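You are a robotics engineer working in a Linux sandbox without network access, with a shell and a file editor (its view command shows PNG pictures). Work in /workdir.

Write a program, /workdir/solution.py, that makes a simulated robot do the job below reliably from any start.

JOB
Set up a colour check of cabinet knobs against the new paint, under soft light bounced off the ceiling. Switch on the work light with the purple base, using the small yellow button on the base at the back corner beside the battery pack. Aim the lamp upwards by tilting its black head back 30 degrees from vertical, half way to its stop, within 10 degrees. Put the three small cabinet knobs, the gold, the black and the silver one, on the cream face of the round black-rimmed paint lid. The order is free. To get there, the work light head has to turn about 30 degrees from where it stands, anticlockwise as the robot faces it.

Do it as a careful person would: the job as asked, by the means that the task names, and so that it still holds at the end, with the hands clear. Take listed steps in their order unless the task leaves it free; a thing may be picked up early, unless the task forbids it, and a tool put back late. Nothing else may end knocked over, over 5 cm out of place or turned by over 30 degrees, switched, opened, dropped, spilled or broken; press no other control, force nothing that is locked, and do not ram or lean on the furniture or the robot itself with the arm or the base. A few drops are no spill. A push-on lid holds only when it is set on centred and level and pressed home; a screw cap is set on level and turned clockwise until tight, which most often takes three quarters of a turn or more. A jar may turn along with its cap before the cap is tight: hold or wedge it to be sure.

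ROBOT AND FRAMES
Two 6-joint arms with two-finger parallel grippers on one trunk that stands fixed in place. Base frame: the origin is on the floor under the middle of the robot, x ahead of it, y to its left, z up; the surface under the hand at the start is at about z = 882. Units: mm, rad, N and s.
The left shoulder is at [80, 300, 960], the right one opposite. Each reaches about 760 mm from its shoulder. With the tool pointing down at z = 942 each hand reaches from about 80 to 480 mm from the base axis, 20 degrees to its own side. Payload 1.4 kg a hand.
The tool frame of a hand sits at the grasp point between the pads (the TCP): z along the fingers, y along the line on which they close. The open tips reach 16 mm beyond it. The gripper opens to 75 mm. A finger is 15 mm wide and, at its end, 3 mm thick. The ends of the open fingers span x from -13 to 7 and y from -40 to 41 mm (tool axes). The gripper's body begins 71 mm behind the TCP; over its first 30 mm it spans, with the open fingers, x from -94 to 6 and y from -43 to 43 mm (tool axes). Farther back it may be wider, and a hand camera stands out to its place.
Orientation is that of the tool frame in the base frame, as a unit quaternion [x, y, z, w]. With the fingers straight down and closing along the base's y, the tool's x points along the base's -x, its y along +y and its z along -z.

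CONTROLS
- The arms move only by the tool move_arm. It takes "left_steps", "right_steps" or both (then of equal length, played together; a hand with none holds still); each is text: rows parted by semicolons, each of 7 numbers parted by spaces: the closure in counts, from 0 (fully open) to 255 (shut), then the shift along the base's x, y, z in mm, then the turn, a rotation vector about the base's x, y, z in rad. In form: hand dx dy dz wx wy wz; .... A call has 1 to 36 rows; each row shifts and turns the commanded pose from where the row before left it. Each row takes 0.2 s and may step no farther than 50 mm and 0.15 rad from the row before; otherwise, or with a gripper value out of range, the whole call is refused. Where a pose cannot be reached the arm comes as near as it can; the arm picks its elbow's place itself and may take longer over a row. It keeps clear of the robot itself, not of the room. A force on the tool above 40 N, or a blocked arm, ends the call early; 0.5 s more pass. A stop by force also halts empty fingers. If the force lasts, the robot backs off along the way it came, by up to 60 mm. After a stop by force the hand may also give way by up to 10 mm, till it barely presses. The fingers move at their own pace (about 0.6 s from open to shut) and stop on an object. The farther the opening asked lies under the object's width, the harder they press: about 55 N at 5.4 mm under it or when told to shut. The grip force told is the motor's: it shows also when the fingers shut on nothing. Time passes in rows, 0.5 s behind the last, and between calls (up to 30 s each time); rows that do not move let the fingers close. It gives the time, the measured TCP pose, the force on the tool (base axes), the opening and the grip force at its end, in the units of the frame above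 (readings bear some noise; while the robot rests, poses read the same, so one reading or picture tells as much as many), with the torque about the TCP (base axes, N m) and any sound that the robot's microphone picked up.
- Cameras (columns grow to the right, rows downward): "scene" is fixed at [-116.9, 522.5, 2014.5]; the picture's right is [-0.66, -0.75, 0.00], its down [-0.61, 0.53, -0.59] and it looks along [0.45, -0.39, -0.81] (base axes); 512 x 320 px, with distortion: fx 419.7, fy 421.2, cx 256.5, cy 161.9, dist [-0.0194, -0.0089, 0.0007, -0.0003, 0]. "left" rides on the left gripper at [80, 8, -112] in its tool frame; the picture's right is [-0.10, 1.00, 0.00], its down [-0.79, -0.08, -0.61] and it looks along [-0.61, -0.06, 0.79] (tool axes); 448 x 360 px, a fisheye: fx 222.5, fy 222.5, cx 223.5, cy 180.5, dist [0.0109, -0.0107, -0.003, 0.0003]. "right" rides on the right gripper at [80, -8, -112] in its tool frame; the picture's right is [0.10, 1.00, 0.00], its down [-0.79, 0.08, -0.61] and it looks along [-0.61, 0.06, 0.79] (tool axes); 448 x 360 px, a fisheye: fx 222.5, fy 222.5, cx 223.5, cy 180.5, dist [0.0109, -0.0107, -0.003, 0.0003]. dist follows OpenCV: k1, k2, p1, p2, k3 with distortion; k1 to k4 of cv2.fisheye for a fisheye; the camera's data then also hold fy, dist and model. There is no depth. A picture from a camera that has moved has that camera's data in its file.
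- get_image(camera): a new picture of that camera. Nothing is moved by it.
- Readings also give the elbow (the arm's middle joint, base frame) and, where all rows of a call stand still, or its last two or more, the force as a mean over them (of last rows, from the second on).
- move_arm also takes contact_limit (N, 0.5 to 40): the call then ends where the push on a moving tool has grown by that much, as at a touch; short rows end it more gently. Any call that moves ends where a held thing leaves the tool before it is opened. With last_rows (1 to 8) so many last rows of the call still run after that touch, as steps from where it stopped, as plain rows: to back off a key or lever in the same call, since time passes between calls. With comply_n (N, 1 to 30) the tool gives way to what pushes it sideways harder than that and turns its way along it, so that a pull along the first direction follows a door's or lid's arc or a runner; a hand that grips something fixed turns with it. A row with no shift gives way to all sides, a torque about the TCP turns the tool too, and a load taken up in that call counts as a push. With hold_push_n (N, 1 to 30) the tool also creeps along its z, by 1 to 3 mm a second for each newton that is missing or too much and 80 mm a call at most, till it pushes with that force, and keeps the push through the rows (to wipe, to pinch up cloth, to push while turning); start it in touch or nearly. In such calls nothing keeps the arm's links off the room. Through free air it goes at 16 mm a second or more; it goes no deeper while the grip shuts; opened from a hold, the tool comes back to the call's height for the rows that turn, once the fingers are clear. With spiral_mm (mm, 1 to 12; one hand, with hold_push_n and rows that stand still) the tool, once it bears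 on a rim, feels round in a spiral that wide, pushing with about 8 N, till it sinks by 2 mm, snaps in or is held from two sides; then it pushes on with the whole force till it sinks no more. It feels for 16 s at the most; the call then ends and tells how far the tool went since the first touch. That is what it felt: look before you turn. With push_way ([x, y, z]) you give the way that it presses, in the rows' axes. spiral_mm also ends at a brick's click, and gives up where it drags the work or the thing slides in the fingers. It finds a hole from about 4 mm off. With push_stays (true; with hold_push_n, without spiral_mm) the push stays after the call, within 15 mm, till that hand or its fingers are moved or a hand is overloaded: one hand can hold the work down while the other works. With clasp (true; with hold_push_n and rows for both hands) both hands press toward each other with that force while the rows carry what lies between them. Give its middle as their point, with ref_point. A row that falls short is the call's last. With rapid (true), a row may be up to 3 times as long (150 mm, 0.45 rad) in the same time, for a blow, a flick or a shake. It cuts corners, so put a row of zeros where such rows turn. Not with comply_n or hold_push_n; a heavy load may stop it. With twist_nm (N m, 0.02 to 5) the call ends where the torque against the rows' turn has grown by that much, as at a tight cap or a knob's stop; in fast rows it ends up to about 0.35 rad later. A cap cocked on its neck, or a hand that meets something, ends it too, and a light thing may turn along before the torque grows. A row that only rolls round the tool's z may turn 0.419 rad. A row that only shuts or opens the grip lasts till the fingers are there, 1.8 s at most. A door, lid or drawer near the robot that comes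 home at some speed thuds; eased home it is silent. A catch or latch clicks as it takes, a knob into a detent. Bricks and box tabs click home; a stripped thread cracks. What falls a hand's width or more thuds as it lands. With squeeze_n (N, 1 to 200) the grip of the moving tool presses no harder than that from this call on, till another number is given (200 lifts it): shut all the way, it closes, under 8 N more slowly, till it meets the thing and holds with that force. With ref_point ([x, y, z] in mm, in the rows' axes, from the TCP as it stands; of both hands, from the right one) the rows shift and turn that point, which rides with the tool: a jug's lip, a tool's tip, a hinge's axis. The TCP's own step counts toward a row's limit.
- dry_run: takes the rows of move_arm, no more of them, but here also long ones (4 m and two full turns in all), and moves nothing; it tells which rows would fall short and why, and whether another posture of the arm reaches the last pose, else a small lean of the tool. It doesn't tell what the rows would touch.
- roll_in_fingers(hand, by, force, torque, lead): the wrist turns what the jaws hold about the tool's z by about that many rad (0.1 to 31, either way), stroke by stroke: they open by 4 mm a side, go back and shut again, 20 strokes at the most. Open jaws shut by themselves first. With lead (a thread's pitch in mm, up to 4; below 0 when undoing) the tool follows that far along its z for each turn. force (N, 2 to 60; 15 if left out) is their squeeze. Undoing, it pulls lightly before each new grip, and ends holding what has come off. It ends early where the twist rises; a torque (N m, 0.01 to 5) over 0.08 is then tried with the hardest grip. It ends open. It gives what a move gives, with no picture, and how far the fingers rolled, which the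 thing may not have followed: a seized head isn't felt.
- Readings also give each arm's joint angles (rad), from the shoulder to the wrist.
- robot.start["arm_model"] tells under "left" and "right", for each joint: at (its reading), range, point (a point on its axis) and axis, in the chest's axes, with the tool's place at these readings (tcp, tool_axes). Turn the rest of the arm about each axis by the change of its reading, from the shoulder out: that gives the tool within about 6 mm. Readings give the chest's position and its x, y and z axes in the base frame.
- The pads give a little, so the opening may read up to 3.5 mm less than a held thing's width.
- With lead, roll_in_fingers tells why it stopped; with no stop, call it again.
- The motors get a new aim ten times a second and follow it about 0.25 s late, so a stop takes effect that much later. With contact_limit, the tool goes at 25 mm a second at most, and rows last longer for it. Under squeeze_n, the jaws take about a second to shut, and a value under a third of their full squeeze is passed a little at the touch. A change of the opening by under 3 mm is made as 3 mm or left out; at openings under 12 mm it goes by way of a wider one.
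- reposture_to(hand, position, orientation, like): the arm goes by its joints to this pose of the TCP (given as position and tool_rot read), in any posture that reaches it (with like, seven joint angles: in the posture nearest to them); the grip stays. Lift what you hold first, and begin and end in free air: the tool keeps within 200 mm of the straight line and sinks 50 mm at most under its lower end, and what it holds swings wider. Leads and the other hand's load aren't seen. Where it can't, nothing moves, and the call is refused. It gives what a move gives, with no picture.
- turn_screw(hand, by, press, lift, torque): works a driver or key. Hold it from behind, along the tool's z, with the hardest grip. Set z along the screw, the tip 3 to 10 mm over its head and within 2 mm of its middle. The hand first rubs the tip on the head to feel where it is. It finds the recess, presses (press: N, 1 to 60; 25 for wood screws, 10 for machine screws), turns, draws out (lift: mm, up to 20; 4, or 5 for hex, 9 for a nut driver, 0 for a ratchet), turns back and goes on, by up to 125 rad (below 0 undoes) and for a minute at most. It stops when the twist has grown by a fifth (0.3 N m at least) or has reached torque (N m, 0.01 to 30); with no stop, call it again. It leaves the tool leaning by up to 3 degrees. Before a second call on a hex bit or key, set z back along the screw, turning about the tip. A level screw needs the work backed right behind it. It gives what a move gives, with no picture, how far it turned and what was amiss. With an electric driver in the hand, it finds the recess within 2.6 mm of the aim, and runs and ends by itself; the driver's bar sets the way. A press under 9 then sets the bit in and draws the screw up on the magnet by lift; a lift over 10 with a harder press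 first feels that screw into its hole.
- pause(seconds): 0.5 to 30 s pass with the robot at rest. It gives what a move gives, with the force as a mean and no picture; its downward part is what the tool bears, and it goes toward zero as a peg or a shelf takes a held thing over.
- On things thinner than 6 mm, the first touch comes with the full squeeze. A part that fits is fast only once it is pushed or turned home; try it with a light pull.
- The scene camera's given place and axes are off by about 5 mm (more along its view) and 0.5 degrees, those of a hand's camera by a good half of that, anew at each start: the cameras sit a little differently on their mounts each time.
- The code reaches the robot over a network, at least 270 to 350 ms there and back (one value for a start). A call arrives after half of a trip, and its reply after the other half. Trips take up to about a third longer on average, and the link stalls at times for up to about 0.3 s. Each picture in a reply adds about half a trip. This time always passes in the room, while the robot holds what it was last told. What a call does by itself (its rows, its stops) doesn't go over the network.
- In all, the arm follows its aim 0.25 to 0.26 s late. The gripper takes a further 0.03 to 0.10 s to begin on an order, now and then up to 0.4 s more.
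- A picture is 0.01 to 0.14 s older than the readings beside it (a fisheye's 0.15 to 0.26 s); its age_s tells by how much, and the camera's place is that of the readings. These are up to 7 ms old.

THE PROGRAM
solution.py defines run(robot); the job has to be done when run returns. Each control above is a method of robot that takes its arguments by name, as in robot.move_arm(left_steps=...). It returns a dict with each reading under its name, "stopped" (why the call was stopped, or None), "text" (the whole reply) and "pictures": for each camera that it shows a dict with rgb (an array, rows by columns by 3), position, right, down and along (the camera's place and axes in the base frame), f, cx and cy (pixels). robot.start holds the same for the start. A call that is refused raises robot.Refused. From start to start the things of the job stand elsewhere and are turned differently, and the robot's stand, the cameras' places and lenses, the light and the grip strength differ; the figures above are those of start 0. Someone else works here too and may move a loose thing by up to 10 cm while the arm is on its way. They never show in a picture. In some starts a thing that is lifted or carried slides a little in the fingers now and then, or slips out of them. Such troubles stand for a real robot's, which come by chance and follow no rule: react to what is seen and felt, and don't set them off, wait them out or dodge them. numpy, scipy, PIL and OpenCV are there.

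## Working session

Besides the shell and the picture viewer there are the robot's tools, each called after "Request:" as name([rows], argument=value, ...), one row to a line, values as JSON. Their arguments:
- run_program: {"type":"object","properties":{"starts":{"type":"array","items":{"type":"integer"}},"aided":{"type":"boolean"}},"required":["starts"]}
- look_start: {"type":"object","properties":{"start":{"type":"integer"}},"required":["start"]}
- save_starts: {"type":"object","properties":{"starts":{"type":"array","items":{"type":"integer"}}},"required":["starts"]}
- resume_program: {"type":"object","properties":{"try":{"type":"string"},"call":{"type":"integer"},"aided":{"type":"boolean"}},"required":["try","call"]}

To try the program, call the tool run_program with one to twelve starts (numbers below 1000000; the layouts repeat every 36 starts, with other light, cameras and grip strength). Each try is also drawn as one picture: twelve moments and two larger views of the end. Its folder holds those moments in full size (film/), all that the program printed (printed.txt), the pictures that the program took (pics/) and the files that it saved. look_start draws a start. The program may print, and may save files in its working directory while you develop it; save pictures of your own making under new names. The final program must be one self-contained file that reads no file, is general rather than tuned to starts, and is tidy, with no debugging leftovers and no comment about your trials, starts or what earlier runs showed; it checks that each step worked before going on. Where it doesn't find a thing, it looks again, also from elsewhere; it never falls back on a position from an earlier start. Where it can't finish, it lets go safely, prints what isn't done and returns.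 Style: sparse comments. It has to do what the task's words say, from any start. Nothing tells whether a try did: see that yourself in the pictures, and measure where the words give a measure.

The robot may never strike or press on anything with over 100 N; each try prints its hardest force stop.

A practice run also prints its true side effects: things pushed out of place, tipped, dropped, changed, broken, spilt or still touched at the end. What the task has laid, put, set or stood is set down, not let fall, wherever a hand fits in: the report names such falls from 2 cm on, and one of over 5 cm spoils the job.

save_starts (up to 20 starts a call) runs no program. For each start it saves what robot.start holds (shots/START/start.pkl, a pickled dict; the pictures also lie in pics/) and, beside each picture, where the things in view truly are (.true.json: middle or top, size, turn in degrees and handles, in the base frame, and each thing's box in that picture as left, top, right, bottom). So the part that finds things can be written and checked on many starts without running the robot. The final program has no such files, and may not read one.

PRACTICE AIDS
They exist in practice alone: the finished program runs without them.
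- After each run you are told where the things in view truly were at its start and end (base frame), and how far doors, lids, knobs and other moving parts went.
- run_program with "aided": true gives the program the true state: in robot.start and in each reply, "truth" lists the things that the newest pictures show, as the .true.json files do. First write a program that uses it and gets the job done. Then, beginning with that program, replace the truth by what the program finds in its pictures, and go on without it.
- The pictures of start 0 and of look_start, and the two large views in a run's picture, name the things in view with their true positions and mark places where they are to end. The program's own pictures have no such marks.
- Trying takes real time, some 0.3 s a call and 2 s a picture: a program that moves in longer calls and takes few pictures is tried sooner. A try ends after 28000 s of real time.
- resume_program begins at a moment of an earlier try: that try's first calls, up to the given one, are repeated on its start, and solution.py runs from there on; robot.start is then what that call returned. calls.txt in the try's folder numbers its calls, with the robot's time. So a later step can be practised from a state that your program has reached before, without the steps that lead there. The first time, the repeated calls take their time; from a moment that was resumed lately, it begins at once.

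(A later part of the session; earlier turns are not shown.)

```bash
cd /workdir && ls && ls src dev runs && cat src/10_base.py
```

```text
dev
pics
runs
shots
solution.py
src
start0
view
dev:
D1.pkl
cam.py
kin.py
lib0.py
lib1.py
mont.py
rec.py
reg.py
t1.py
t10.py
t11.py
t2.py
t3.py
t4.py
t5.py
t6.py
t7.py
t8.py
t9.py
tab.py

runs:
002_start1
004_start0
005_start0
005_start11
005_start24
005_start25

src:
10_base.py
20_arm.py
30_lamp.py
"""Colour check: three knobs onto the paint lid, the lamp head tilted back, the work light on.

All places are kept in one frame: the counter as the scene camera sees it. Each hand picture is
located on the counter's speckle pattern, which also tells where that hand truly is.
"""
import copy
import itertools

import cv2
import numpy as np
from scipy.ndimage import gaussian_filter1d, map_coordinates
from scipy.optimize import least_squares
from scipy.spatial.transform import Rotation

# Sizes in mm; heights are above the counter.
COUNTER = 915.0
LID_FACE_RADIUS, LID_RADIUS, LID_RIM_HEIGHT, LID_FACE_HEIGHT = 66.8, 75.0, 6.0, 4.0
KNOB_RADIUS, KNOB_WAIST, KNOB_TOP = 15.5, 22.5, 28.0
# The lamp's own axes: x the way it shines, y to its left, z up.
LAMP_BUTTON = np.array([-70.0, 46.0, 35.0])
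LAMP_PIVOT = np.array([55.0, 0.0, 115.0])
HEAD_GOAL = 30.0
FINGER_TIP = np.array([5.5, 1.5, 16.0])
OPEN = 75.0

UP = np.array([0.0, 0.0, 1.0])
CELL = 1.5
XS, YS = np.arange(280, 820, CELL), np.arange(-620, 560, CELL)


class Trouble(Exception):
    """A step could not be carried out."""


def turn(vector):
    return Rotation.from_rotvec(vector).as_matrix()


def turn_between(a, b):
    return Rotation.from_matrix(b @ a.T).as_rotvec()


def pointing(bearing, tilt):
    """Tool axes with level jaws and the fingers tilted from straight down toward a bearing."""
    return Rotation.from_euler("ZY", [bearing, 180 - tilt], degrees=True).as_matrix()


def heading(bearing):
    return np.array([np.cos(np.radians(bearing)), np.sin(np.radians(bearing)), 0.0])


def above(xy, height):
    xy = np.asarray(xy, float)[..., :2]
    return np.concatenate([xy, np.full(xy.shape[:-1] + (1,), COUNTER + height)], -1)


def apart(a, b):
    return np.hypot(a[0] - b[0], a[1] - b[1])


def blur(image, sigma):
    return cv2.GaussianBlur(image, (0, 0), sigma)


def ramp(value, low, high):
    return np.clip((value - low) / (high - low), 0, 1)


def sample(image, uv):
    return map_coordinates(image, [uv[..., 1], uv[..., 0]], order=1, mode="nearest")


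def climb(score, x, steps, halvings=4):
    """Pattern search for the greatest score."""
    x, steps = np.array(x, float), np.array(steps, float)
    best = score(x)
    for _ in range(halvings + 1):
        for _ in range(25):
            before = best
            for step in np.vstack([np.diag(steps), -np.diag(steps)]):
                value = score(x + step)
                if value > best:
                    best, x = value, x + step
            if best == before:
                break
        steps /= 2
    return x, best


class View:
    """A picture with its camera."""

    def __init__(self, picture):
        self.rgb = np.asarray(picture["rgb"], np.float32)
        self.p = np.array(picture["position"], float)
        axes = np.array([picture["right"], picture["down"], picture["along"]]).T
        self.R = Rotation.from_matrix(axes).as_matrix()
        self.f = np.array([picture["f"], picture.get("fy", picture["f"])])
        self.centre = np.array([picture["cx"], picture["cy"]])
        self.dist = np.array(picture.get("dist", np.zeros(5)), float)
        self.fisheye = picture.get("model") == "fisheye"
        self.free = np.zeros(self.rgb.shape[:2], np.uint8)
        self.free[2:-2, 2:-2] = 1
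        if self.fisheye:
            rows, cols = np.indices(self.free.shape)
            self.free[np.hypot(cols - self.centre[0], rows - self.centre[1]) > self.f[0]] = 0

    def pixels(self, v):
        k = self.dist
        if self.fisheye:
            r = np.hypot(v[..., 0], v[..., 1]) + 1e-9
            a = np.arctan2(r, v[..., 2])
            b = np.minimum(a * a, 2.0)
            gain = a * (1 + b * (k[0] + b * (k[1] + b * (k[2] + b * k[3])))) / r
            return v[..., :2] * gain[..., None] * self.f + self.centre
        x, y = np.moveaxis(v[..., :2] / np.maximum(v[..., 2:], 1e-6), -1, 0)
        b = np.minimum(x * x + y * y, 2.0)
        gain = 1 + b * (k[0] + b * (k[1] + b * k[4]))
        xy = np.stack([x * gain + 2 * k[2] * x * y + k[3] * (b + 2 * x * x),
                       y * gain + 2 * k[3] * x * y + k[2] * (b + 2 * y * y)], -1)
        return xy * self.f + self.centre

    def project(self, points):
        return self.pixels((np.asarray(points, float) - self.p) @ self.R)

    def sees(self, points):
        return sample(self.free, self.project(points)) > 0

    def plan(self, height, xs=XS, ys=YS):
        """The picture redrawn from above on a level plane, and where that is valid."""
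        points = above(np.stack(np.meshgrid(xs, ys, indexing="ij"), -1), height)
        uv = self.project(points).astype(np.float32)
        rays = points - self.p
        valid = cv2.remap(self.free, uv, None, cv2.INTER_NEAREST) > 0
        valid &= -rays[..., 2] > 0.3 * np.linalg.norm(rays, axis=-1)
        return cv2.remap(self.rgb, uv, None, cv2.INTER_CUBIC).clip(0, 255), valid

    def balanced(self):
        """Colours relative to the counter's, which becomes (1, 1, 1)."""
        image, valid = self.plan(0, XS[::4], YS[::4])
        if valid.sum() < 50:
            return self.rgb / np.median(self.rgb[self.free > 0], axis=0)
        cells = image[valid] + 1
        level = cells.mean(-1, keepdims=True)
        plain = (np.ptp(cells, axis=-1) < 0.3 * level[:, 0]) & (level[:, 0] > 70) & (level[:, 0] < 215)
        if plain.sum() < 30:
            plain[:] = True
        tint = np.median((cells / level)[plain], axis=0)
        return (self.rgb / (tint * np.median(level[plain]))).astype(np.float32)


def speckle(view):
    """The counter's pattern as a view shows it, freed from lighting."""
    image, valid = view.plan(0)
    weight = valid.astype(np.float32)
    grey = np.log(image.mean(-1) + 20) * weight

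    def smooth(a, sigma):
        return blur(a, sigma) / (blur(weight, sigma) + 1e-4)

    band = (smooth(grey, 1.3) - smooth(grey, 5)) * weight
    return (band / np.sqrt(smooth(band * band, 8) + 0.03 ** 2)).clip(-2, 2), valid


def match_patches(view, pattern, reach, half=13):
    """Pairs of counter points: as the view places them, and where the pattern has them."""
    seen, valid = speckle(view)
    whole = cv2.blur(valid.astype(np.float32), (2 * half + 1,) * 2) > 0.9
    s = int(reach / CELL)
    padded = np.pad(pattern, s)
    pairs = []
    for i, j in itertools.product(range(half, len(XS) - half, half), range(half, len(YS) - half, half)):
        if not whole[i, j]:
            continue
        fit = cv2.matchTemplate(padded[i - half:i + half + 2 * s + 1, j - half:j + half + 2 * s + 1],
                                seen[i - half:i + half + 1, j - half:j + half + 1], cv2.TM_CCOEFF_NORMED)
        a, b = np.unravel_index(fit.argmax(), fit.shape)
        if 0 < a < 2 * s and 0 < b < 2 * s and fit[a, b] > 0.45:
            fine = [(u - w) / (2 * (u + w - 2 * v) - 1e-9) for u, v, w in (fit[a - 1:a + 2, b], fit[a, b - 1:b + 2])]
            shift = (np.array([a, b]) - s + fine) * CELL
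            pairs.append([XS[i], YS[j], XS[i] + shift[0], YS[j] + shift[1], fit[a, b]])
    pairs = np.array(pairs).reshape(-1, 5)
    return pairs[:, :2], pairs[:, 2:4], pairs[:, 4]


def locate(view, pattern, spread, reach):
    """Moves a view's camera till it agrees with the pattern.

    Gives the shift and turn and their covariance, or None with the camera left as it was.
    """
    p0, R0 = view.p, view.R
    prior = np.linalg.inv(spread)
    nudges = np.diag([0.01] * 3 + [1e-4] * 3)
    rng = np.random.default_rng(0)
    x = np.zeros(6)
    for reach, slack in ((reach, 6.0), (15, 3.0), (6, 1.5)):
        here, there, quality = match_patches(view, pattern, reach)
        if len(here) < 10:
            break
        rays = (above(here, 0) - view.p) @ view.R

        def miss(x):
            p, d = p0 + x[:3], rays @ (turn(x[3:]) @ R0).T
            return p[:2] + d[:, :2] * (COUNTER - p[2]) / np.minimum(d[:, 2:], -1e-3) - there

        def slopes(x):
            return np.stack([(miss(x + n) - miss(x)) / n.sum() for n in nudges], -1)

        J = slopes(x)
        guesses = [x]
        for _ in range(120):
            few = rng.choice(len(here), 3, replace=False, p=quality ** 4 / (quality ** 4).sum())
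            A, guess = J[few].reshape(-1, 6), x
            for _ in range(2):
                guess = guess - np.linalg.solve(A.T @ A + prior, A.T @ miss(guess)[few].ravel() + prior @ guess)
            guesses.append(guess)
        x = max(guesses, key=lambda g: np.exp(-(miss(g) ** 2).sum(1) / (2 * slack ** 2)).sum())
        for _ in range(6):
            error, J = miss(x), slopes(x)
            weight = 1 / (1 + (error ** 2).sum(1) / (slack / 2) ** 2) ** 2
            H = np.einsum("n,nai,naj->ij", weight, J, J) + prior
            x = x - np.linalg.solve(H, np.einsum("n,nai,na->i", weight, J, error) + prior @ x)
        view.p, view.R = p0 + x[:3], turn(x[3:]) @ R0
    else:
        agree = np.linalg.norm(miss(x), axis=1) < slack
        if agree.sum() >= max(14, 0.4 * len(agree)):
            return x, np.linalg.inv(H)
    view.p, view.R = p0, R0
    return None
```

```bash
cd /workdir && cat src/20_arm.py
```

```text
class Arm:
    """One arm: its kinematics, what has been learnt of its errors, and moves in the counter's frame."""

    JOINTS = [0, 1, 3, 4, 5, 6]
    STRAIGHT_ELBOW = 0.24

    def __init__(self, robot, side):
        self.robot, self.side = robot, side
        start = robot.start
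        model = start["arm_model"][side]
        chest, axes = np.array(start["chest position"]), np.array(start["chest axes"])
        self.zero = np.array(model["at"])[self.JOINTS]
        self.low, self.high = np.array(model["range"])[self.JOINTS].T
        self.low[2] = max(self.low[2], self.STRAIGHT_ELBOW)
        self.points = np.array(model["point"])[self.JOINTS] @ axes + chest
        self.axes = np.array(model["axis"])[self.JOINTS] @ axes
        self.tcp = np.array(model["tcp"]) @ axes + chest
        self.tool = Rotation.from_matrix((np.array(model["tool_axes"]) @ axes).T).as_matrix()
        self.base = self.points[0]
        # Six joint offsets and a shift, with their covariance.
        self.error = np.zeros(9)
        self.spread = np.diag([0.025] * 3 + [0.07] * 3 + [15.0] * 3) ** 2
        self.asked_gap = OPEN
        self.read(start)
        camera = View(start["pictures"][side])
        self.eye = self.read_R.T @ (camera.p - self.read_p)
        self.eye_axes = self.read_R.T @ camera.R
        self.eye_shift = np.zeros(3)

    def read(self, reply):
        self.reply = reply
        self.q = np.array(reply[self.side + "_joint angles"])[self.JOINTS]
        self.read_p = np.array(reply[self.side + "_position"])
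        self.read_R = Rotation.from_quat(reply[self.side + "_tool_rot"]).as_matrix()
        self.gap = reply[self.side + "_finger_gap"]

    def forward(self, q):
        R, shift = np.eye(3), np.zeros(3)
        points, axes = [], []
        for r, point, axis in zip(turn(self.axes * (q - self.zero)[:, None]), self.points, self.axes):
            points.append(R @ point + shift)
            axes.append(R @ axis)
            R, shift = R @ r, shift + R @ (point - r @ point)
        p, axes = R @ self.tcp + shift, np.array(axes)
        return p, R @ self.tool, np.vstack([np.cross(axes, p - points).T, axes.T])

    def pose(self, q=None):
        p, R, _ = self.forward((self.q if q is None else q) + self.error[:6])
        return p + self.error[6:], R

    def solve(self, p, R):
        """The joint readings at which the tool truly has this pose, and their room to the limits."""
        q = self.zero.copy()
        weight = np.array([1, 1, 1, 200, 200, 200.0])
        for _ in range(40):
            at, axes, J = self.forward(q)
            miss = np.r_[p - self.error[6:] - at, turn_between(axes, R)] * weight
            if np.linalg.norm(miss) < 0.1:
                q = q - self.error[:6]
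                return q, min((q - self.low).min(), (self.high - q).min())
            J = J * weight[:, None]
            step = np.linalg.solve(J.T @ J + 25 * np.eye(6), J.T @ miss)
            q = q + step * min(1, 0.4 / np.abs(step).max())
            q[2] = max(q[2], self.STRAIGHT_ELBOW + 0.02)
        return None, -1.0

    def can(self, p, R, room=0.1):
        q, margin = self.solve(p, R)
        return margin > room and q[2] > self.STRAIGHT_ELBOW + 2.5 * room

    def bearing(self, p):
        return np.degrees(np.arctan2(p[1] - self.base[1], p[0] - self.base[0]))

    def outward(self, p, least=0):
        """The most upright tool axes, pointing away from the shoulder, that reach a place."""
        for tilt in range(least, 90, 2):
            R = pointing(self.bearing(p), tilt)
            if self.can(p, R):
                return R
        raise Trouble(f"the {self.side} arm cannot reach {np.round(p)}")

    def play(self, rows, **options):
        closure = round(255 * (1 - self.asked_gap / OPEN))
        text = "; ".join(f"{closure} " + " ".join(f"{v:.5f}" for v in row) for row in rows)
        self.read(self.robot.move_arm(**{self.side + "_steps": text}, **options))

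    def follow(self, joint_path, **options):
        poses = [self.forward(q)[:2] for q in joint_path]
        rows = [np.r_[b[0] - a[0], turn_between(a[1], b[1])] for a, b in zip(poses, poses[1:])]
        for first in range(0, len(rows), 34):
            self.play(rows[first:first + 34] + [np.zeros(6)], **options)
            if self.reply["stopped"]:
                if not options:
                    raise Trouble(f"the {self.side} arm was stopped: {self.reply['stopped']}")
                return

    def joints(self, p, R):
        q, margin = self.solve(p, R)
        if margin < 0:
            raise Trouble(f"the {self.side} arm cannot reach {np.round(p)}")
        return q

    def swing(self, p, R):
        """Through free air, joint by joint."""
        q = self.joints(p, R)
        count = 1 + int(np.abs(q - self.q) @ [14, 12, 12, 10, 10, 10])
        self.follow(np.linspace(self.q, q, count + 1))

    def line(self, p, R=None, step=20, **options):
        p0, R0 = self.pose()
        twist = np.zeros(3) if R is None else turn_between(R0, R)
        count = 1 + int(max(np.linalg.norm(p - p0) / step, np.linalg.norm(twist) / 0.07))
        path = [self.joints(p0 + (p - p0) * u, turn(twist * u) @ R0) for u in np.arange(1, count + 1) / count]
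        self.follow([self.q] + path, **options)

    def reach(self, p, R, within=2.0, tries=6):
        """A line, repeated till joint friction has been made up for."""
        for _ in range(tries):
            at, axes = self.pose()
            if np.linalg.norm(p - at) < within and np.linalg.norm(turn_between(axes, R)) < 0.03:
                break
            self.line(p, R)
        return np.linalg.norm(p - self.pose()[0])

    def grip(self, gap, **options):
        self.asked_gap = gap
        self.play([np.zeros(6)] * 4, **options)

    def picture(self):
        """A hand picture taken at rest, with the camera placed as well as is known."""
        for _ in range(6):
            before = self.read_p
            self.read(self.robot.pause(seconds=0.5))
            if np.linalg.norm(self.read_p - before) > 0.4:
                continue
            view = View(self.robot.get_image(camera=self.side)["pictures"][self.side])
            if np.linalg.norm(view.p - self.read_p - self.read_R @ self.eye) < 0.8:
                break
        else:
            view = View(self.robot.get_image(camera=self.side)["pictures"][self.side])
        view.q, view.gap = self.q, self.gap
        self.place(view)
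        for (u, v), out in zip(self.tips(view, self.eye_shift), (-1, 1)):
            outline = [(u - 5 * out, v - 6), (u - 12 * out, v + 25), (u - 12 * out, 400), (u + 115 * out, 400),
                       (u + 115 * out, v + 90), (u + 6 * out, v - 6)]
            cv2.fillPoly(view.free, [np.int32(outline)], 0)
        view.free[int(view.centre[1] + 0.3 * view.f[1]):] = 0
        return view

    def place(self, view):
        p, R = self.pose(view.q)
        view.p, view.R = p + R @ (self.eye + self.eye_shift), R @ self.eye_axes

    def tips(self, view, eye_shift):
        tips = (FINGER_TIP + [0, view.gap / 2, 0]) * [[1, -1, 1], [1, 1, 1]]
        return view.pixels((tips - self.eye - eye_shift) @ self.eye_axes)

    def learn(self, view, pattern):
        """Locates a view on the counter and learns the arm's errors from it; tells whether that worked."""
        self.place(view)
        p, _, J = self.forward(view.q + self.error[:6])
        lever = view.p - self.error[6:] - p
        G = np.hstack([np.vstack([J[:3] + np.cross(J[3:].T, lever).T, J[3:]]), np.eye(6, 3)])
        spread = self.spread + np.diag([0.001] * 6 + [2.0] * 3) ** 2
        expected = G @ spread @ G.T + np.diag([0.2] * 3 + [0.002] * 3) ** 2
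        found = locate(view, pattern, expected, 70 if np.trace(expected[3:, 3:]) > 0.03 ** 2 else 25)
        if found is None:
            return False
        gain = spread @ G.T @ np.linalg.inv(expected)
        self.error = self.error + gain @ found[0]
        self.spread = spread - gain @ (expected - found[1]) @ gain.T
        return True

    def find_fingers(self, views):
        """Finds how the camera sits on its mount from the open fingers, dark in all these views."""
        grey = np.log(blur(np.max([v.rgb.mean(-1) for v in views], axis=0), 0.6) + 20)
        along = np.linspace(0, 1, 24)[:, None]
        # Edges of the finger that is nearer the camera and of the other, in pixels from its tip, outward.
        near = np.argmax(self.eye[1] * np.array([-1, 1]))
        edges = [[(-2.2, 4), (-3.0, 30)], [(2.8, 2.5), (25.0, 31)], [(-1.0, 0), (1.0, 0)]]
        far_edges = [[(-2.8, 4), (-4.8, 30)], [(2.8, 2.5), (26.5, 30)], [(-1.0, 0), (1.0, 0)]]

        def contrast(shift):
            total = 0.0
            for k, tip in enumerate(self.tips(views[0], shift)):
                for (a, b), normal, weight in zip(edges if k == near else far_edges,
                                                  [(-1, 0), (0.8, -0.6), (0, -1)], (1, 1, 0.3)):
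                    mirror = np.array([2 * k - 1, 1])
                    line = tip + (np.array(a) * (1 - along) + np.array(b) * along) * mirror
                    off = 1.2 * np.array(normal) * mirror
                    total += weight * np.clip(sample(grey, line + off) - sample(grey, line - off), -0.2, 0.9).mean()
            return total - 0.002 * shift @ shift

        grid = np.array(list(itertools.product(range(-8, 9, 2), range(-8, 9, 2), range(-12, 13, 3))), float)
        best, _ = climb(lambda x: contrast(self.eye_axes @ x),
                        max(grid, key=lambda x: contrast(self.eye_axes @ x)), [1, 1, 1.5], 3)
        self.eye_shift = self.eye_axes @ best
```

```bash
cd /workdir && cat src/30_lamp.py && cat dev/rec.py && tail -80 solution.py | head -70
```

```text
def rounded_box(low, high, radius):
    """Points on the edges of a box with rounded corners."""
    low, high = np.array(low, float) + radius, np.array(high, float) - radius
    cores = np.array(list(itertools.product(*zip(low, (low + high) / 2, high))))
    ways = np.array([w for w in itertools.product((-1, 0, 1), repeat=3) if any(w)], float)
    outward = np.sign(np.round(cores - (low + high) / 2, 6))
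    return np.array([core + radius * way / np.linalg.norm(way) for core, out in zip(cores, outward) for way in ways
                     if np.all(way * (way - out) == 0) and np.abs(out).sum() > 1])


def purple(colours):
    red, green, blue = np.moveaxis(colours, -1, 0)
    return ramp((np.minimum(red, blue) - green) / (colours.mean(-1) + 0.1), 0.06, 0.2)


def yellow(colours):
    red, green, blue = np.moveaxis(colours, -1, 0)
    return ramp((np.minimum(red, 1.15 * green) - blue) / (colours.mean(-1) + 0.15), 0.25, 0.55)


class Lamp:
    """Where the work light stands and how far its head is tilted, fitted to pictures by its shape."""

    BASE = rounded_box((-90, -62, 0), (90, 62, 30), 8)
    BATTERY = rounded_box((-84, -33, 30), (14, 33, 75), 5)
    YOKE = [rounded_box((40, y - 3, 30), (70, y + 3, 130), 1) for y in (-59, 59)]
    HEAD = rounded_box((-14, -54, -45), (14, 54, 45), 5)

    def __init__(self, x, y, bearing, tilt=0.0):
        self.state = np.array([x, y, bearing, tilt], float)

    @property
    def axes(self):
        return turn(UP * np.radians(self.state[2]))

    @property
    def head_axes(self):
        return self.axes @ turn([0, -np.radians(self.state[3]), 0])

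    def point(self, local):
        return above(self.state[:2], 0) + np.asarray(local, float) @ self.axes.T

    def head_point(self, local):
        return self.point(LAMP_PIVOT) + np.asarray(local, float) @ self.head_axes.T

    def draw(self, view):
        """Labels a view's pixels: 1 base, 2 battery, 3 yoke, 4 head."""
        parts = [(self.point(self.BATTERY), 2), (self.head_point(self.HEAD), 4)]
        parts += [(self.point(arm), 3) for arm in self.YOKE]
        parts.sort(key=lambda part: -np.linalg.norm(part[0].mean(0) - view.p))
        labels = np.zeros(view.free.shape, np.uint8)
        for points, label in [(self.point(self.BASE), 1)] + parts:
            outline = cv2.convexHull(np.int32(np.clip(view.project(points), -2000, 2000) * 16))
            cv2.fillConvexPoly(labels, outline, label, cv2.LINE_4, 4)
        return labels

    @staticmethod
    def evidence(view):
        """For each label, how well each pixel suits it."""
        colours = blur(view.balanced(), 0.7)
        base = purple(colours)
        dark = (1 - ramp(colours.max(-1), 0.5, 0.75)) * (1 - base)
        grey = ramp(colours.min(-1), 0.5, 0.7) * (1 - base)
        suits = np.stack([0 * base, 1.4 * base - 0.4, dark - 0.5 - base, 0.4 * grey - 0.3 - base, dark - 0.5 - base])
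        return suits * view.free

    def agreement(self, views, evidence):
        return sum(np.take_along_axis(e, self.draw(v)[None], 0).sum() for v, e in zip(views, evidence))

    def fit(self, views, search=False):
        """Refines the pose, or with search finds it anew; tells whether the purple base bears it out."""
        evidence = [self.evidence(v) for v in views]

        def score(state):
            return Lamp(*state).agreement(views, evidence)

        starts = [self.state]
        if search:
            starts = [[*self.state[:2], bearing, self.state[3]] for bearing in range(-180, 180, 30)]
            starts = [climb(score, s, [16, 16, 12, 0], 1)[0] for s in starts]
        tilts = [[*max(starts, key=score)[:3], tilt] for tilt in range(0, 61, 5)]
        self.state, _ = climb(score, max(tilts, key=score), [4, 4, 3, 4])
        covered = sum((e[1][(self.draw(v) == 1)] > 0.3).sum() for v, e in zip(views, evidence))
        drawn = sum(((self.draw(v) == 1) & (v.free > 0)).sum() for v in views)
        return drawn > 150 and covered > 0.45 * drawn

    @classmethod
    def find(cls, view):
        tinted = copy.copy(view)
        tinted.rgb = purple(view.balanced())
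        image, valid = tinted.plan(20)
        mass = blur(image * valid, 30)
        i, j = np.unravel_index(mass.argmax(), mass.shape)
        lamp = cls(XS[i], YS[j], 0.0)
        return lamp if mass[i, j] > 0.1 and lamp.fit([view], search=True) else None


def fit_lid(view, centre, reach=12):
    """Centre and radius of the lid's face from its edge against the black rim, or None."""
    grey = view.balanced().mean(-1)
    ways = np.array([heading(a)[:2] for a in range(0, 360, 4)])
    circle = np.r_[centre[:2], LID_FACE_RADIUS]
    for width in (reach, 6):
        radii = LID_FACE_RADIUS + np.arange(-width - 4, width + 4, 0.25)
        points = above(circle[:2] + radii[:, None] * ways[:, None], LID_RIM_HEIGHT)
        level = sample(grey, view.project(points))
        fall = -gaussian_filter1d(level, 5, axis=1, order=1)[:, 16:-16]
        at, rows = fall.argmax(1) + 16, np.arange(len(ways))
        inside, outside = level[rows, at - 16], level[rows, at + 14]
        good = view.sees(points[rows, at]) & (inside > 1.0) & (outside < 0.7 * inside)
        if good.sum() < 20:
            return None
        edge = points[rows, at, :2][good]

        def miss(c):
            return np.r_[np.linalg.norm(edge - c[:2], axis=1) - c[2], c[2] - LID_FACE_RADIUS]

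        circle = least_squares(miss, circle, loss="cauchy").x
    on_edge = np.abs(miss(circle)) < 1.5
    return circle if on_edge.sum() >= 25 and abs(circle[2] - LID_FACE_RADIUS) < 4 else None


def find_lid(view):
    """A cream disc in a black ring anywhere in a view, or None."""
    tinted = copy.copy(view)
    tinted.rgb = view.balanced().mean(-1)
    image, valid = tinted.plan(LID_RIM_HEIGHT)
    radius = CELL * np.hypot(*(np.indices((109, 109)) - 54))
    face = (radius > 45) & (radius < LID_FACE_RADIUS - 3)
    rim = (radius > LID_FACE_RADIUS + 1) & (radius < LID_RADIUS - 1)
    light, dark = (ramp(image, 1.0, 1.25) - 0.5) * valid, (0.5 - ramp(image, 0.5, 0.9)) * valid
    score = np.minimum(cv2.filter2D(light, -1, face / face.sum()), cv2.filter2D(dark, -1, rim / rim.sum()))
    i, j = np.unravel_index(score.argmax(), score.shape)
    return fit_lid(view, [XS[i], YS[j]]) if score[i, j] > 0.1 else None




import pickle as _pk, traceback as _tb
class _Rec:
    def __init__(s, r): s._r = r; s.log = []; s.start = r.start; s.Refused = r.Refused
    def __getattr__(s, n):
        f = getattr(s._r, n)
        def g(**k):
            out = f(**k); s.log.append((n, k, out)); return out
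        return g
_NOTES = []
def note(*a): _NOTES.append(' '.join(str(np.round(x, 1)) if isinstance(x, (np.ndarray, float)) else str(x) for x in a))
_KEEP = []
_run = run
def run(robot):
    r = _Rec(robot)
    try: _run(r)
    except Exception: print(_tb.format_exc()[-900:])
    finally:
        _pk.dump(dict(start=robot.start, log=r.log, keep=_KEEP), open('log.pkl', 'wb'))
        open('notes.txt', 'w').write('\n'.join(_NOTES) + '\n')
    ways = np.array([heading(a)[:2] for a in range(0, 360, 4)])
    circle = np.r_[centre[:2], LID_FACE_RADIUS]
    for width in (reach, 6):
        radii = LID_FACE_RADIUS + np.arange(-width - 4, width + 4, 0.25)
        points = above(circle[:2] + radii[:, None] * ways[:, None], LID_RIM_HEIGHT)
        level = sample(grey, view.project(points))
        fall = -gaussian_filter1d(level, 5, axis=1, order=1)[:, 16:-16]
        at, rows = fall.argmax(1) + 16, np.arange(len(ways))
        inside, outside = level[rows, at - 16], level[rows, at + 14]
        good = view.sees(points[rows, at]) & (inside > 1.0) & (outside < 0.7 * inside)
        if good.sum() < 20:
            return None
        edge = points[rows, at, :2][good]

        def miss(c):
            return np.r_[np.linalg.norm(edge - c[:2], axis=1) - c[2], c[2] - LID_FACE_RADIUS]

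        circle = least_squares(miss, circle, loss="cauchy").x
    on_edge = np.abs(miss(circle)) < 1.5
    return circle if on_edge.sum() >= 25 and abs(circle[2] - LID_FACE_RADIUS) < 4 else None


def find_lid(view):
    """A cream disc in a black ring anywhere in a view, or None."""
    tinted = copy.copy(view)
    tinted.rgb = view.balanced().mean(-1)
    image, valid = tinted.plan(LID_RIM_HEIGHT)
    radius = CELL * np.hypot(*(np.indices((109, 109)) - 54))
    face = (radius > 45) & (radius < LID_FACE_RADIUS - 3)
    rim = (radius > LID_FACE_RADIUS + 1) & (radius < LID_RADIUS - 1)
    light, dark = (ramp(image, 1.0, 1.25) - 0.5) * valid, (0.5 - ramp(image, 0.5, 0.9)) * valid
    score = np.minimum(cv2.filter2D(light, -1, face / face.sum()), cv2.filter2D(dark, -1, rim / rim.sum()))
    i, j = np.unravel_index(score.argmax(), score.shape)
    return fit_lid(view, [XS[i], YS[j]]) if score[i, j] > 0.1 else None


def keep(tag, v):
    d = dict(v.__dict__); d['rgb'] = v.rgb.astype(np.uint8); _KEEP.append((tag, d))
def run(robot):
    L, R = Arm(robot, 'left'), Arm(robot, 'right')
    for A, b in ((L, 55), (R, -30)):
        p, Rt = A.pose()
        A.line(p + [-10, 0, 110], pointing(0, 4))
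        p = above(A.base + 240 * heading(b), 150); A.swing(p, A.outward(p))
    scene = View(robot.get_image(camera='scene')['pictures']['scene']); keep('scene', scene)
    pattern = speckle(scene)[0]
    lamp = Lamp.find(scene); note('lamp', lamp.state)
    views = []
    b = R.bearing(lamp.state)
    for r, db in ((345, -36), (345, -16), (345, 4), (440, -20)):
        p = above(R.base + r * heading(b + db), 175); R.swing(p, R.outward(p))
        views.append(R.picture())
    R.find_fingers(views); note('eye', R.eye_shift @ R.eye_axes)
    for v in views:
        note('learn', R.learn(v, pattern), find_lid(v)); keep('survey', v)
    note('lamp', lamp.fit(views), lamp.state)
    for t in robot.start['truth']:
        if t['name'] == 'cabinet knob':
            p = above(t['centre'], 125); R.swing(p, R.outward(p, 44)); v = R.picture(); note('learn', R.learn(v, pattern), find_lid(v)); keep('high', v)


import pickle as _pk, traceback as _tb
class _Rec:
    def __init__(s, r): s._r = r; s.log = []; s.start = r.start; s.Refused = r.Refused
    def __getattr__(s, n):
        f = getattr(s._r, n)
        def g(**k):
            out = f(**k); s.log.append((n, k, out)); return out
        return g
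_NOTES = []
```

Request:
run_program(starts=[0,24], aided=true)

```text
start 0: the program ran to its end; ended at 96 s after 72 calls; force stops 0; side effects: none; picture: runs/006_start0/film.png
truly, at the start (base frame, mm): work light button middle [553.0, 262.0, 948.0], slid to -0.0 (shut 0.0, open 3.0); work light head middle [609.0, 141.0, 1030.0], turned to 0.0 degrees (shut 0.0, open 60.0); cabinet knob middle [526.0, 10.0, 929.0], turned -99.0 degrees; paint can lid middle [635.0, -72.0, 918.0], turned -90.0 degrees; cabinet knob middle [420.0, 52.0, 929.0], turned 132.0 degrees; cabinet knob middle [509.0, -40.0, 929.0], turned 22.0 degrees; dishwasher rinse button middle [388.0, -275.0, 755.0], slid to -0.0 (shut 0.0, open 3.0); dishwasher start button middle [388.0, -335.0, 755.0], slid to -0.0 (shut 0.0, open 3.0); dishwasher cancel button middle [388.0, -395.0, 755.0], slid to -0.0 (shut 0.0, open 3.0); flat screwdriver middle [529.0, -172.0, 929.0], turned 18.0 degrees; paint brush middle [498.0, -455.0, 959.0], turned -170.0 degrees; battery pack middle [545.0, 205.0, 968.0], turned 45.0 degrees; work light middle [570.0, 180.0, 980.0], turned 45.0 degrees; painting set box middle [555.0, -500.0, 949.0], turned -169.0 degrees; cardboard insert middle [555.0, -500.0, 935.0], turned -169.0 degrees; roller cover middle [502.0, -541.0, 982.0], turned -162.0 degrees
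truly, at the end (base frame, mm): work light button middle [553.0, 262.0, 948.0], slid to -0.0 (shut 0.0, open 3.0); work light head middle [609.0, 141.0, 1030.0], turned to 0.0 degrees (shut 0.0, open 60.0); cabinet knob middle [526.0, 10.0, 929.0], turned -99.0 degrees; paint can lid middle [635.0, -72.0, 918.0], turned -90.0 degrees; cabinet knob middle [420.0, 52.0, 929.0], turned 132.0 degrees; cabinet knob middle [509.0, -40.0, 929.0], turned 22.0 degrees; flat screwdriver middle [529.0, -172.0, 929.0], turned 18.0 degrees; work light middle [570.0, 180.0, 980.0], turned 45.0 degrees; battery pack middle [545.0, 205.0, 968.0], turned 45.0 degrees; touch-up pot middle [771.0, 31.0, 1022.0], turned 110.0 degrees; touch-up pot middle [770.0, 31.0, 1002.0], turned 70.0 degrees; paint pail middle [695.0, -225.0, 998.0], turned -90.0 degrees; touch-up pot middle [771.0, 31.0, 983.0], turned 30.0 degrees; touch-up pot middle [771.0, 32.0, 964.0], turned -9.0 degrees; touch-up pot middle [771.0, 31.0, 944.0], turned -50.0 degrees; touch-up pot middle [771.0, 32.0, 925.0], turned -90.0 degrees
truly, parts that move: work light button slides from 0 (shut) to 3 (open) mm: -0 at the start, -0 to -0 on the way, -0 at the end; work light head turns from 0 (shut) to 60 (open) degrees: 0 at the start, 0 to 0 on the way, 0 at the end; dishwasher rinse button slides from 0 (shut) to 3 (open) mm: -0 at the start, -0 to -0 on the way, -0 at the end; dishwasher start button slides from 0 (shut) to 3 (open) mm: -0 at the start, -0 to -0 on the way, -0 at the end; dishwasher cancel button slides from 0 (shut) to 3 (open) mm: -0 at the start, -0 to -0 on the way, -0 at the end

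start 24: the program ran to its end; ended at 55 s after 26 calls; force stops 0; side effects: none; picture: runs/006_start24/film.png
truly, at the start (base frame, mm): work light button middle [553.0, 112.0, 948.0], slid to -0.0 (shut 0.0, open 3.0); work light head middle [609.0, -9.0, 1030.0], turned to 0.0 degrees (shut 0.0, open 60.0); cabinet knob middle [526.0, -125.0, 929.0], turned -36.0 degrees; paint can lid middle [635.0, -222.0, 918.0], turned -90.0 degrees; cabinet knob middle [426.0, -93.0, 929.0], turned 85.0 degrees; cabinet knob middle [486.0, -236.0, 929.0], turned 102.0 degrees; flat screwdriver middle [529.0, -322.0, 929.0], turned 18.0 degrees; dishwasher rinse button middle [388.0, -425.0, 755.0], slid to -0.0 (shut 0.0, open 3.0); dishwasher start button middle [388.0, -485.0, 755.0], slid to -0.0 (shut 0.0, open 3.0); terry rag middle [540.0, 464.0, 927.0], its own corners [[456.0, 501.0, 922.0], [426.0, 458.0, 925.0], [596.0, 460.0, 933.0], [644.0, 513.0, 919.0]], 35% lying open; dishwasher cancel button middle [388.0, -545.0, 755.0], slid to -0.0 (shut 0.0, open 3.0); peninsula top drawer middle [605.0, 276.0, 774.0], slid to 0.0 (shut 0.0, open 400.0); battery pack middle [545.0, 55.0, 968.0], turned 45.0 degrees; paint brush middle [498.0, -605.0, 959.0], turned -170.0 degrees; work light middle [570.0, 30.0, 980.0], turned 45.0 degrees; small terry rag middle [690.0, 401.0, 929.0], its own corners [[719.0, 498.0, 921.0], [686.0, 490.0, 933.0], [666.0, 315.0, 925.0], [719.0, 301.0, 918.0]], 33% lying open
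truly, at the end (base frame, mm): work light button middle [553.0, 112.0, 948.0], slid to -0.0 (shut 0.0, open 3.0); work light head middle [609.0, -9.0, 1030.0], turned to 0.0 degrees (shut 0.0, open 60.0); cabinet knob middle [526.0, -125.0, 929.0], turned -36.0 degrees; paint can lid middle [635.0, -222.0, 918.0], turned -90.0 degrees; cabinet knob middle [426.0, -93.0, 929.0], turned 85.0 degrees; cabinet knob middle [486.0, -236.0, 929.0], turned 102.0 degrees; flat screwdriver middle [529.0, -322.0, 929.0], turned 18.0 degrees; paint pail middle [695.0, -375.0, 998.0], turned -90.0 degrees; work light middle [570.0, 30.0, 980.0], turned 45.0 degrees; battery pack middle [545.0, 55.0, 968.0], turned 45.0 degrees; touch-up pot middle [771.0, -119.0, 1022.0], turned 110.0 degrees; touch-up pot middle [770.0, -119.0, 1002.0], turned 70.0 degrees; touch-up pot middle [771.0, -119.0, 983.0], turned 30.0 degrees; touch-up pot middle [771.0, -118.0, 964.0], turned -9.0 degrees; touch-up pot middle [771.0, -119.0, 944.0], turned -50.0 degrees; touch-up pot middle [771.0, -118.0, 925.0], turned -90.0 degrees
truly, parts that move: work light button slides from 0 (shut) to 3 (open) mm: -0 at the start, -0 to -0 on the way, -0 at the end; work light head turns from 0 (shut) to 60 (open) degrees: 0 at the start, 0 to 0 on the way, 0 at the end; dishwasher rinse button slides from 0 (shut) to 3 (open) mm: -0 at the start, -0 to -0 on the way, -0 at the end; dishwasher start button slides from 0 (shut) to 3 (open) mm: -0 at the start, -0 to -0 on the way, -0 at the end; dishwasher cancel button slides from 0 (shut) to 3 (open) mm: -0 at the start, -0 to -0 on the way, -0 at the end; peninsula top drawer slides from 0 (shut) to 400 (open) mm: 0 at the start, 0 to 0 on the way,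 0 at the end; dishwasher door turns from 0 (shut) to 88 (open) degrees: -0 at the start, -0 to -0 on the way, -0 at the end
```

```bash
cd /workdir && cat runs/006_start0/notes.txt runs/006_start24/notes.txt; cat runs/006_start24/calls.txt | cut -c1-200; cat runs/006_start24/printed.txt; ls runs/006_start0 runs/006_start0/pics
```

```text
lamp [564.5 176.5 -42.8  10.5]
eye [ 1.4 -2.3 -3. ]
learn True [623.1 -76.4  66.9]
learn True [622.4 -76.   66.5]
learn True [621.6 -75.2  66.3]
learn True [623.2 -75.8  66.7]
lamp True [567.8 183.5 -45.8  -3. ]
learn True [622.5 -73.8  65.8]
learn True [622.  -72.4  64.9]
learn True [622.8 -74.5  66. ]
lamp [568.5  19.  -46.5  67. ]
eye [ 0.6 -1.5  6.4]
learn True [ 632.2 -237.3   67.1]
learn True [ 631.9 -235.3   66. ]
learn True [ 632.1 -236.3   66.9]
learn True [ 632.3 -237.    67.2]
lamp True [573.   22.5 -45.4   1.8]
learn True [ 631.  -236.    66.4]
learn True [ 631.  -235.2   65.8]
learn True [ 631.5 -237.6   66.5]
1 2.1 s move_arm
2 6.7 s move_arm
3 8.9 s move_arm
4 12.5 s move_arm
5 12.8 s get_image
6 18.6 s move_arm
7 19.9 s pause
8 20.2 s get_image
9 22.6 s move_arm
10 23.9 s pause
11 24.2 s get_image
12 26.6 s move_arm
13 27.9 s pause
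14 28.2 s get_image
15 32.6 s move_arm
16 33.9 s pause
17 34.2 s get_image
18 43.1 s move_arm
19 44.6 s pause
20 44.9 s get_image
21 49.0 s move_arm
22 50.3 s pause
23 50.6 s get_image
24 53.5 s move_arm
25 54.8 s pause
26 55.1 s get_image
runs/006_start0:
calls.txt
film
film.png
log.pkl
notes.txt
pics
printed.txt
solution.py

runs/006_start0/pics:
000_left.json
000_left.png
000_right.json
000_right.png
000_scene.json
000_scene.png
007_scene.json
007_scene.png
011_right.json
011_right.png
015_right.json
015_right.png
017_right.json
017_right.png
019_right.json
019_right.png
022_right.json
022_right.png
024_right.json
024_right.png
026_right.json
026_right.png
027_right.json
027_right.png
032_right.json
032_right.png
036_right.json
036_right.png
038_right.json
038_right.png
040_right.json
040_right.png
043_right.json
043_right.png
045_right.json
045_right.png
048_right.json
048_right.png
052_right.json
052_right.png
054_right.json
054_right.png
056_right.json
056_right.png
059_right.json
059_right.png
061_right.json
061_right.png
064_right.json
064_right.png
065_right.json
065_right.png
069_right.json
069_right.png
071_right.json
071_right.png
073_right.json
073_right.png
076_right.json
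076_right.png
078_right.json
078_right.png
081_right.json
081_right.png
082_right.json
082_right.png
086_right.json
086_right.png
088_right.json
088_right.png
```

View /workdir/runs/006_start0/film.png

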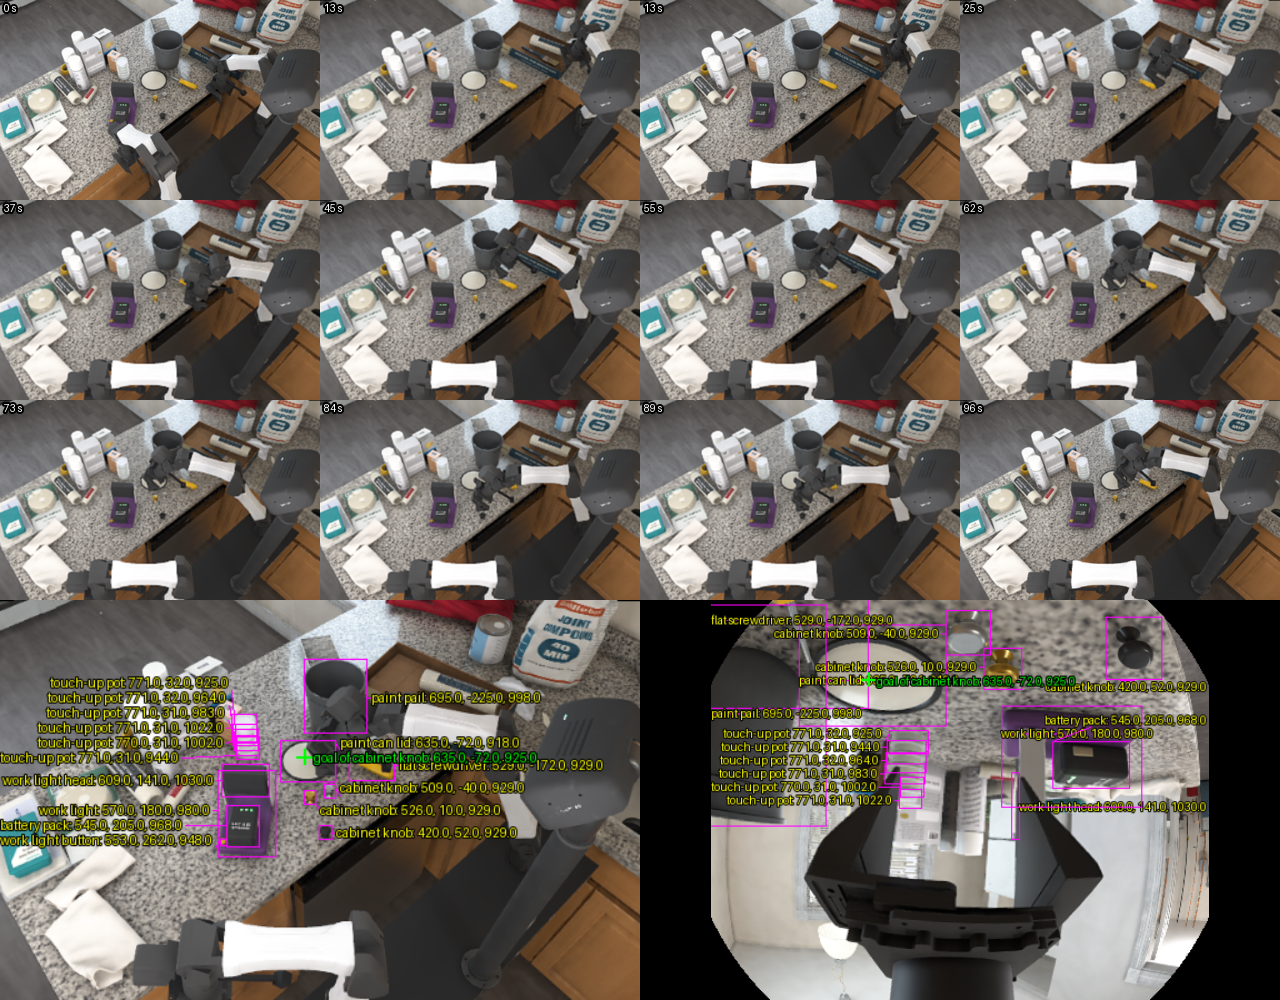

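```bash
cd /workdir && cat > dev/t12.py <<'E'
import pickle,numpy as np,sys
from scipy.spatial.transform import Rotation as Ro
for run in sys.argv[1:]:
    D=pickle.load(open(f'runs/{run}/log.pkl','rb'))
    s=D['start']; last=s
    def eye(r,p):
        R=Ro.from_quat(r['right_tool_rot']).as_matrix(); return R.T@(np.array(p['position'])-r['right_position'])
    print(run,'start eye',eye(s,s['pictures']['right']).round(2))
    for n,k,o in D['log'][:30]:
        if n=='get_image':
            if k['camera']=='right': print('  eye',eye(last,o['pictures']['right']).round(2))
        else:
            last=o; print(n,o['right_position'],o['t'])
E
python3 dev/t12.py 006_start0 006_start24 | head -50
```

```text
006_start0 start eye [  79.31   -8.35 -111.67]
move_arm [306.6, -297.2, 884.1] 2.1
move_arm [306.6, -297.2, 884.1] 7.0
move_arm [296.0, -298.2, 992.2] 9.2
move_arm [269.9, -419.9, 1064.5] 12.8
move_arm [397.1, -257.2, 1091.9] 19.5
pause [397.1, -257.1, 1091.9] 20.9
  eye [  79.51   -8.53 -111.16]
move_arm [369.8, -140.7, 1092.2] 23.6
pause [370.0, -141.0, 1092.3] 25.0
  eye [  79.99   -8.75 -111.  ]
pause [370.0, -141.0, 1092.3] 26.8
  eye [  79.78   -8.8  -111.14]
pause [370.1, -141.0, 1092.4] 28.6
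  eye [  79.9    -8.75 -111.09]
pause [370.1, -140.9, 1092.4] 30.4
  eye [  79.82   -8.89 -111.16]
pause [370.2, -140.9, 1092.5] 32.2
  eye [  79.9    -8.75 -111.09]
pause [370.2, -140.9, 1092.5] 34.0
  eye [  79.9    -8.75 -111.09]
  eye [  79.9    -8.75 -111.09]
move_arm [294.7, -44.3, 1086.1] 37.3
pause [294.7, -45.0, 1085.1] 38.6
pause [294.7, -45.0, 1085.1] 39.9
  eye [  79.98   -8.45 -111.52]
move_arm [459.0, -126.3, 1093.7] 44.7
pause [459.0, -126.4, 1093.7] 46.0
  eye [  79.73   -8.72 -111.09]
pause [459.1, -126.4, 1093.7] 47.8
006_start24 start eye [  79.33   -8.11 -111.13]
move_arm [307.1, -299.9, 884.8] 2.1
move_arm [307.0, -299.9, 884.8] 6.7
move_arm [296.3, -299.1, 993.0] 8.9
move_arm [268.7, -420.6, 1063.5] 12.5
move_arm [401.7, -323.5, 1093.0] 18.6
pause [401.7, -323.5, 1093.0] 19.9
  eye [  79.33   -8.4  -111.09]
move_arm [393.3, -205.2, 1090.4] 22.6
pause [393.3, -205.2, 1090.3] 23.9
  eye [  79.36   -8.36 -111.21]
move_arm [341.3, -97.5, 1087.7] 26.6
pause [341.2, -97.5, 1087.8] 27.9
  eye [  79.53   -8.71 -111.26]
move_arm [488.2, -204.5, 1093.9] 32.6
pause [488.2, -204.5, 1094.1] 33.9
  eye [  79.54   -8.3  -110.78]
move_arm [530.6, -108.7, 1036.7] 43.1
pause [530.5, -108.7, 1036.7] 44.6
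  eye [  79.56   -8.28 -111.07]
```

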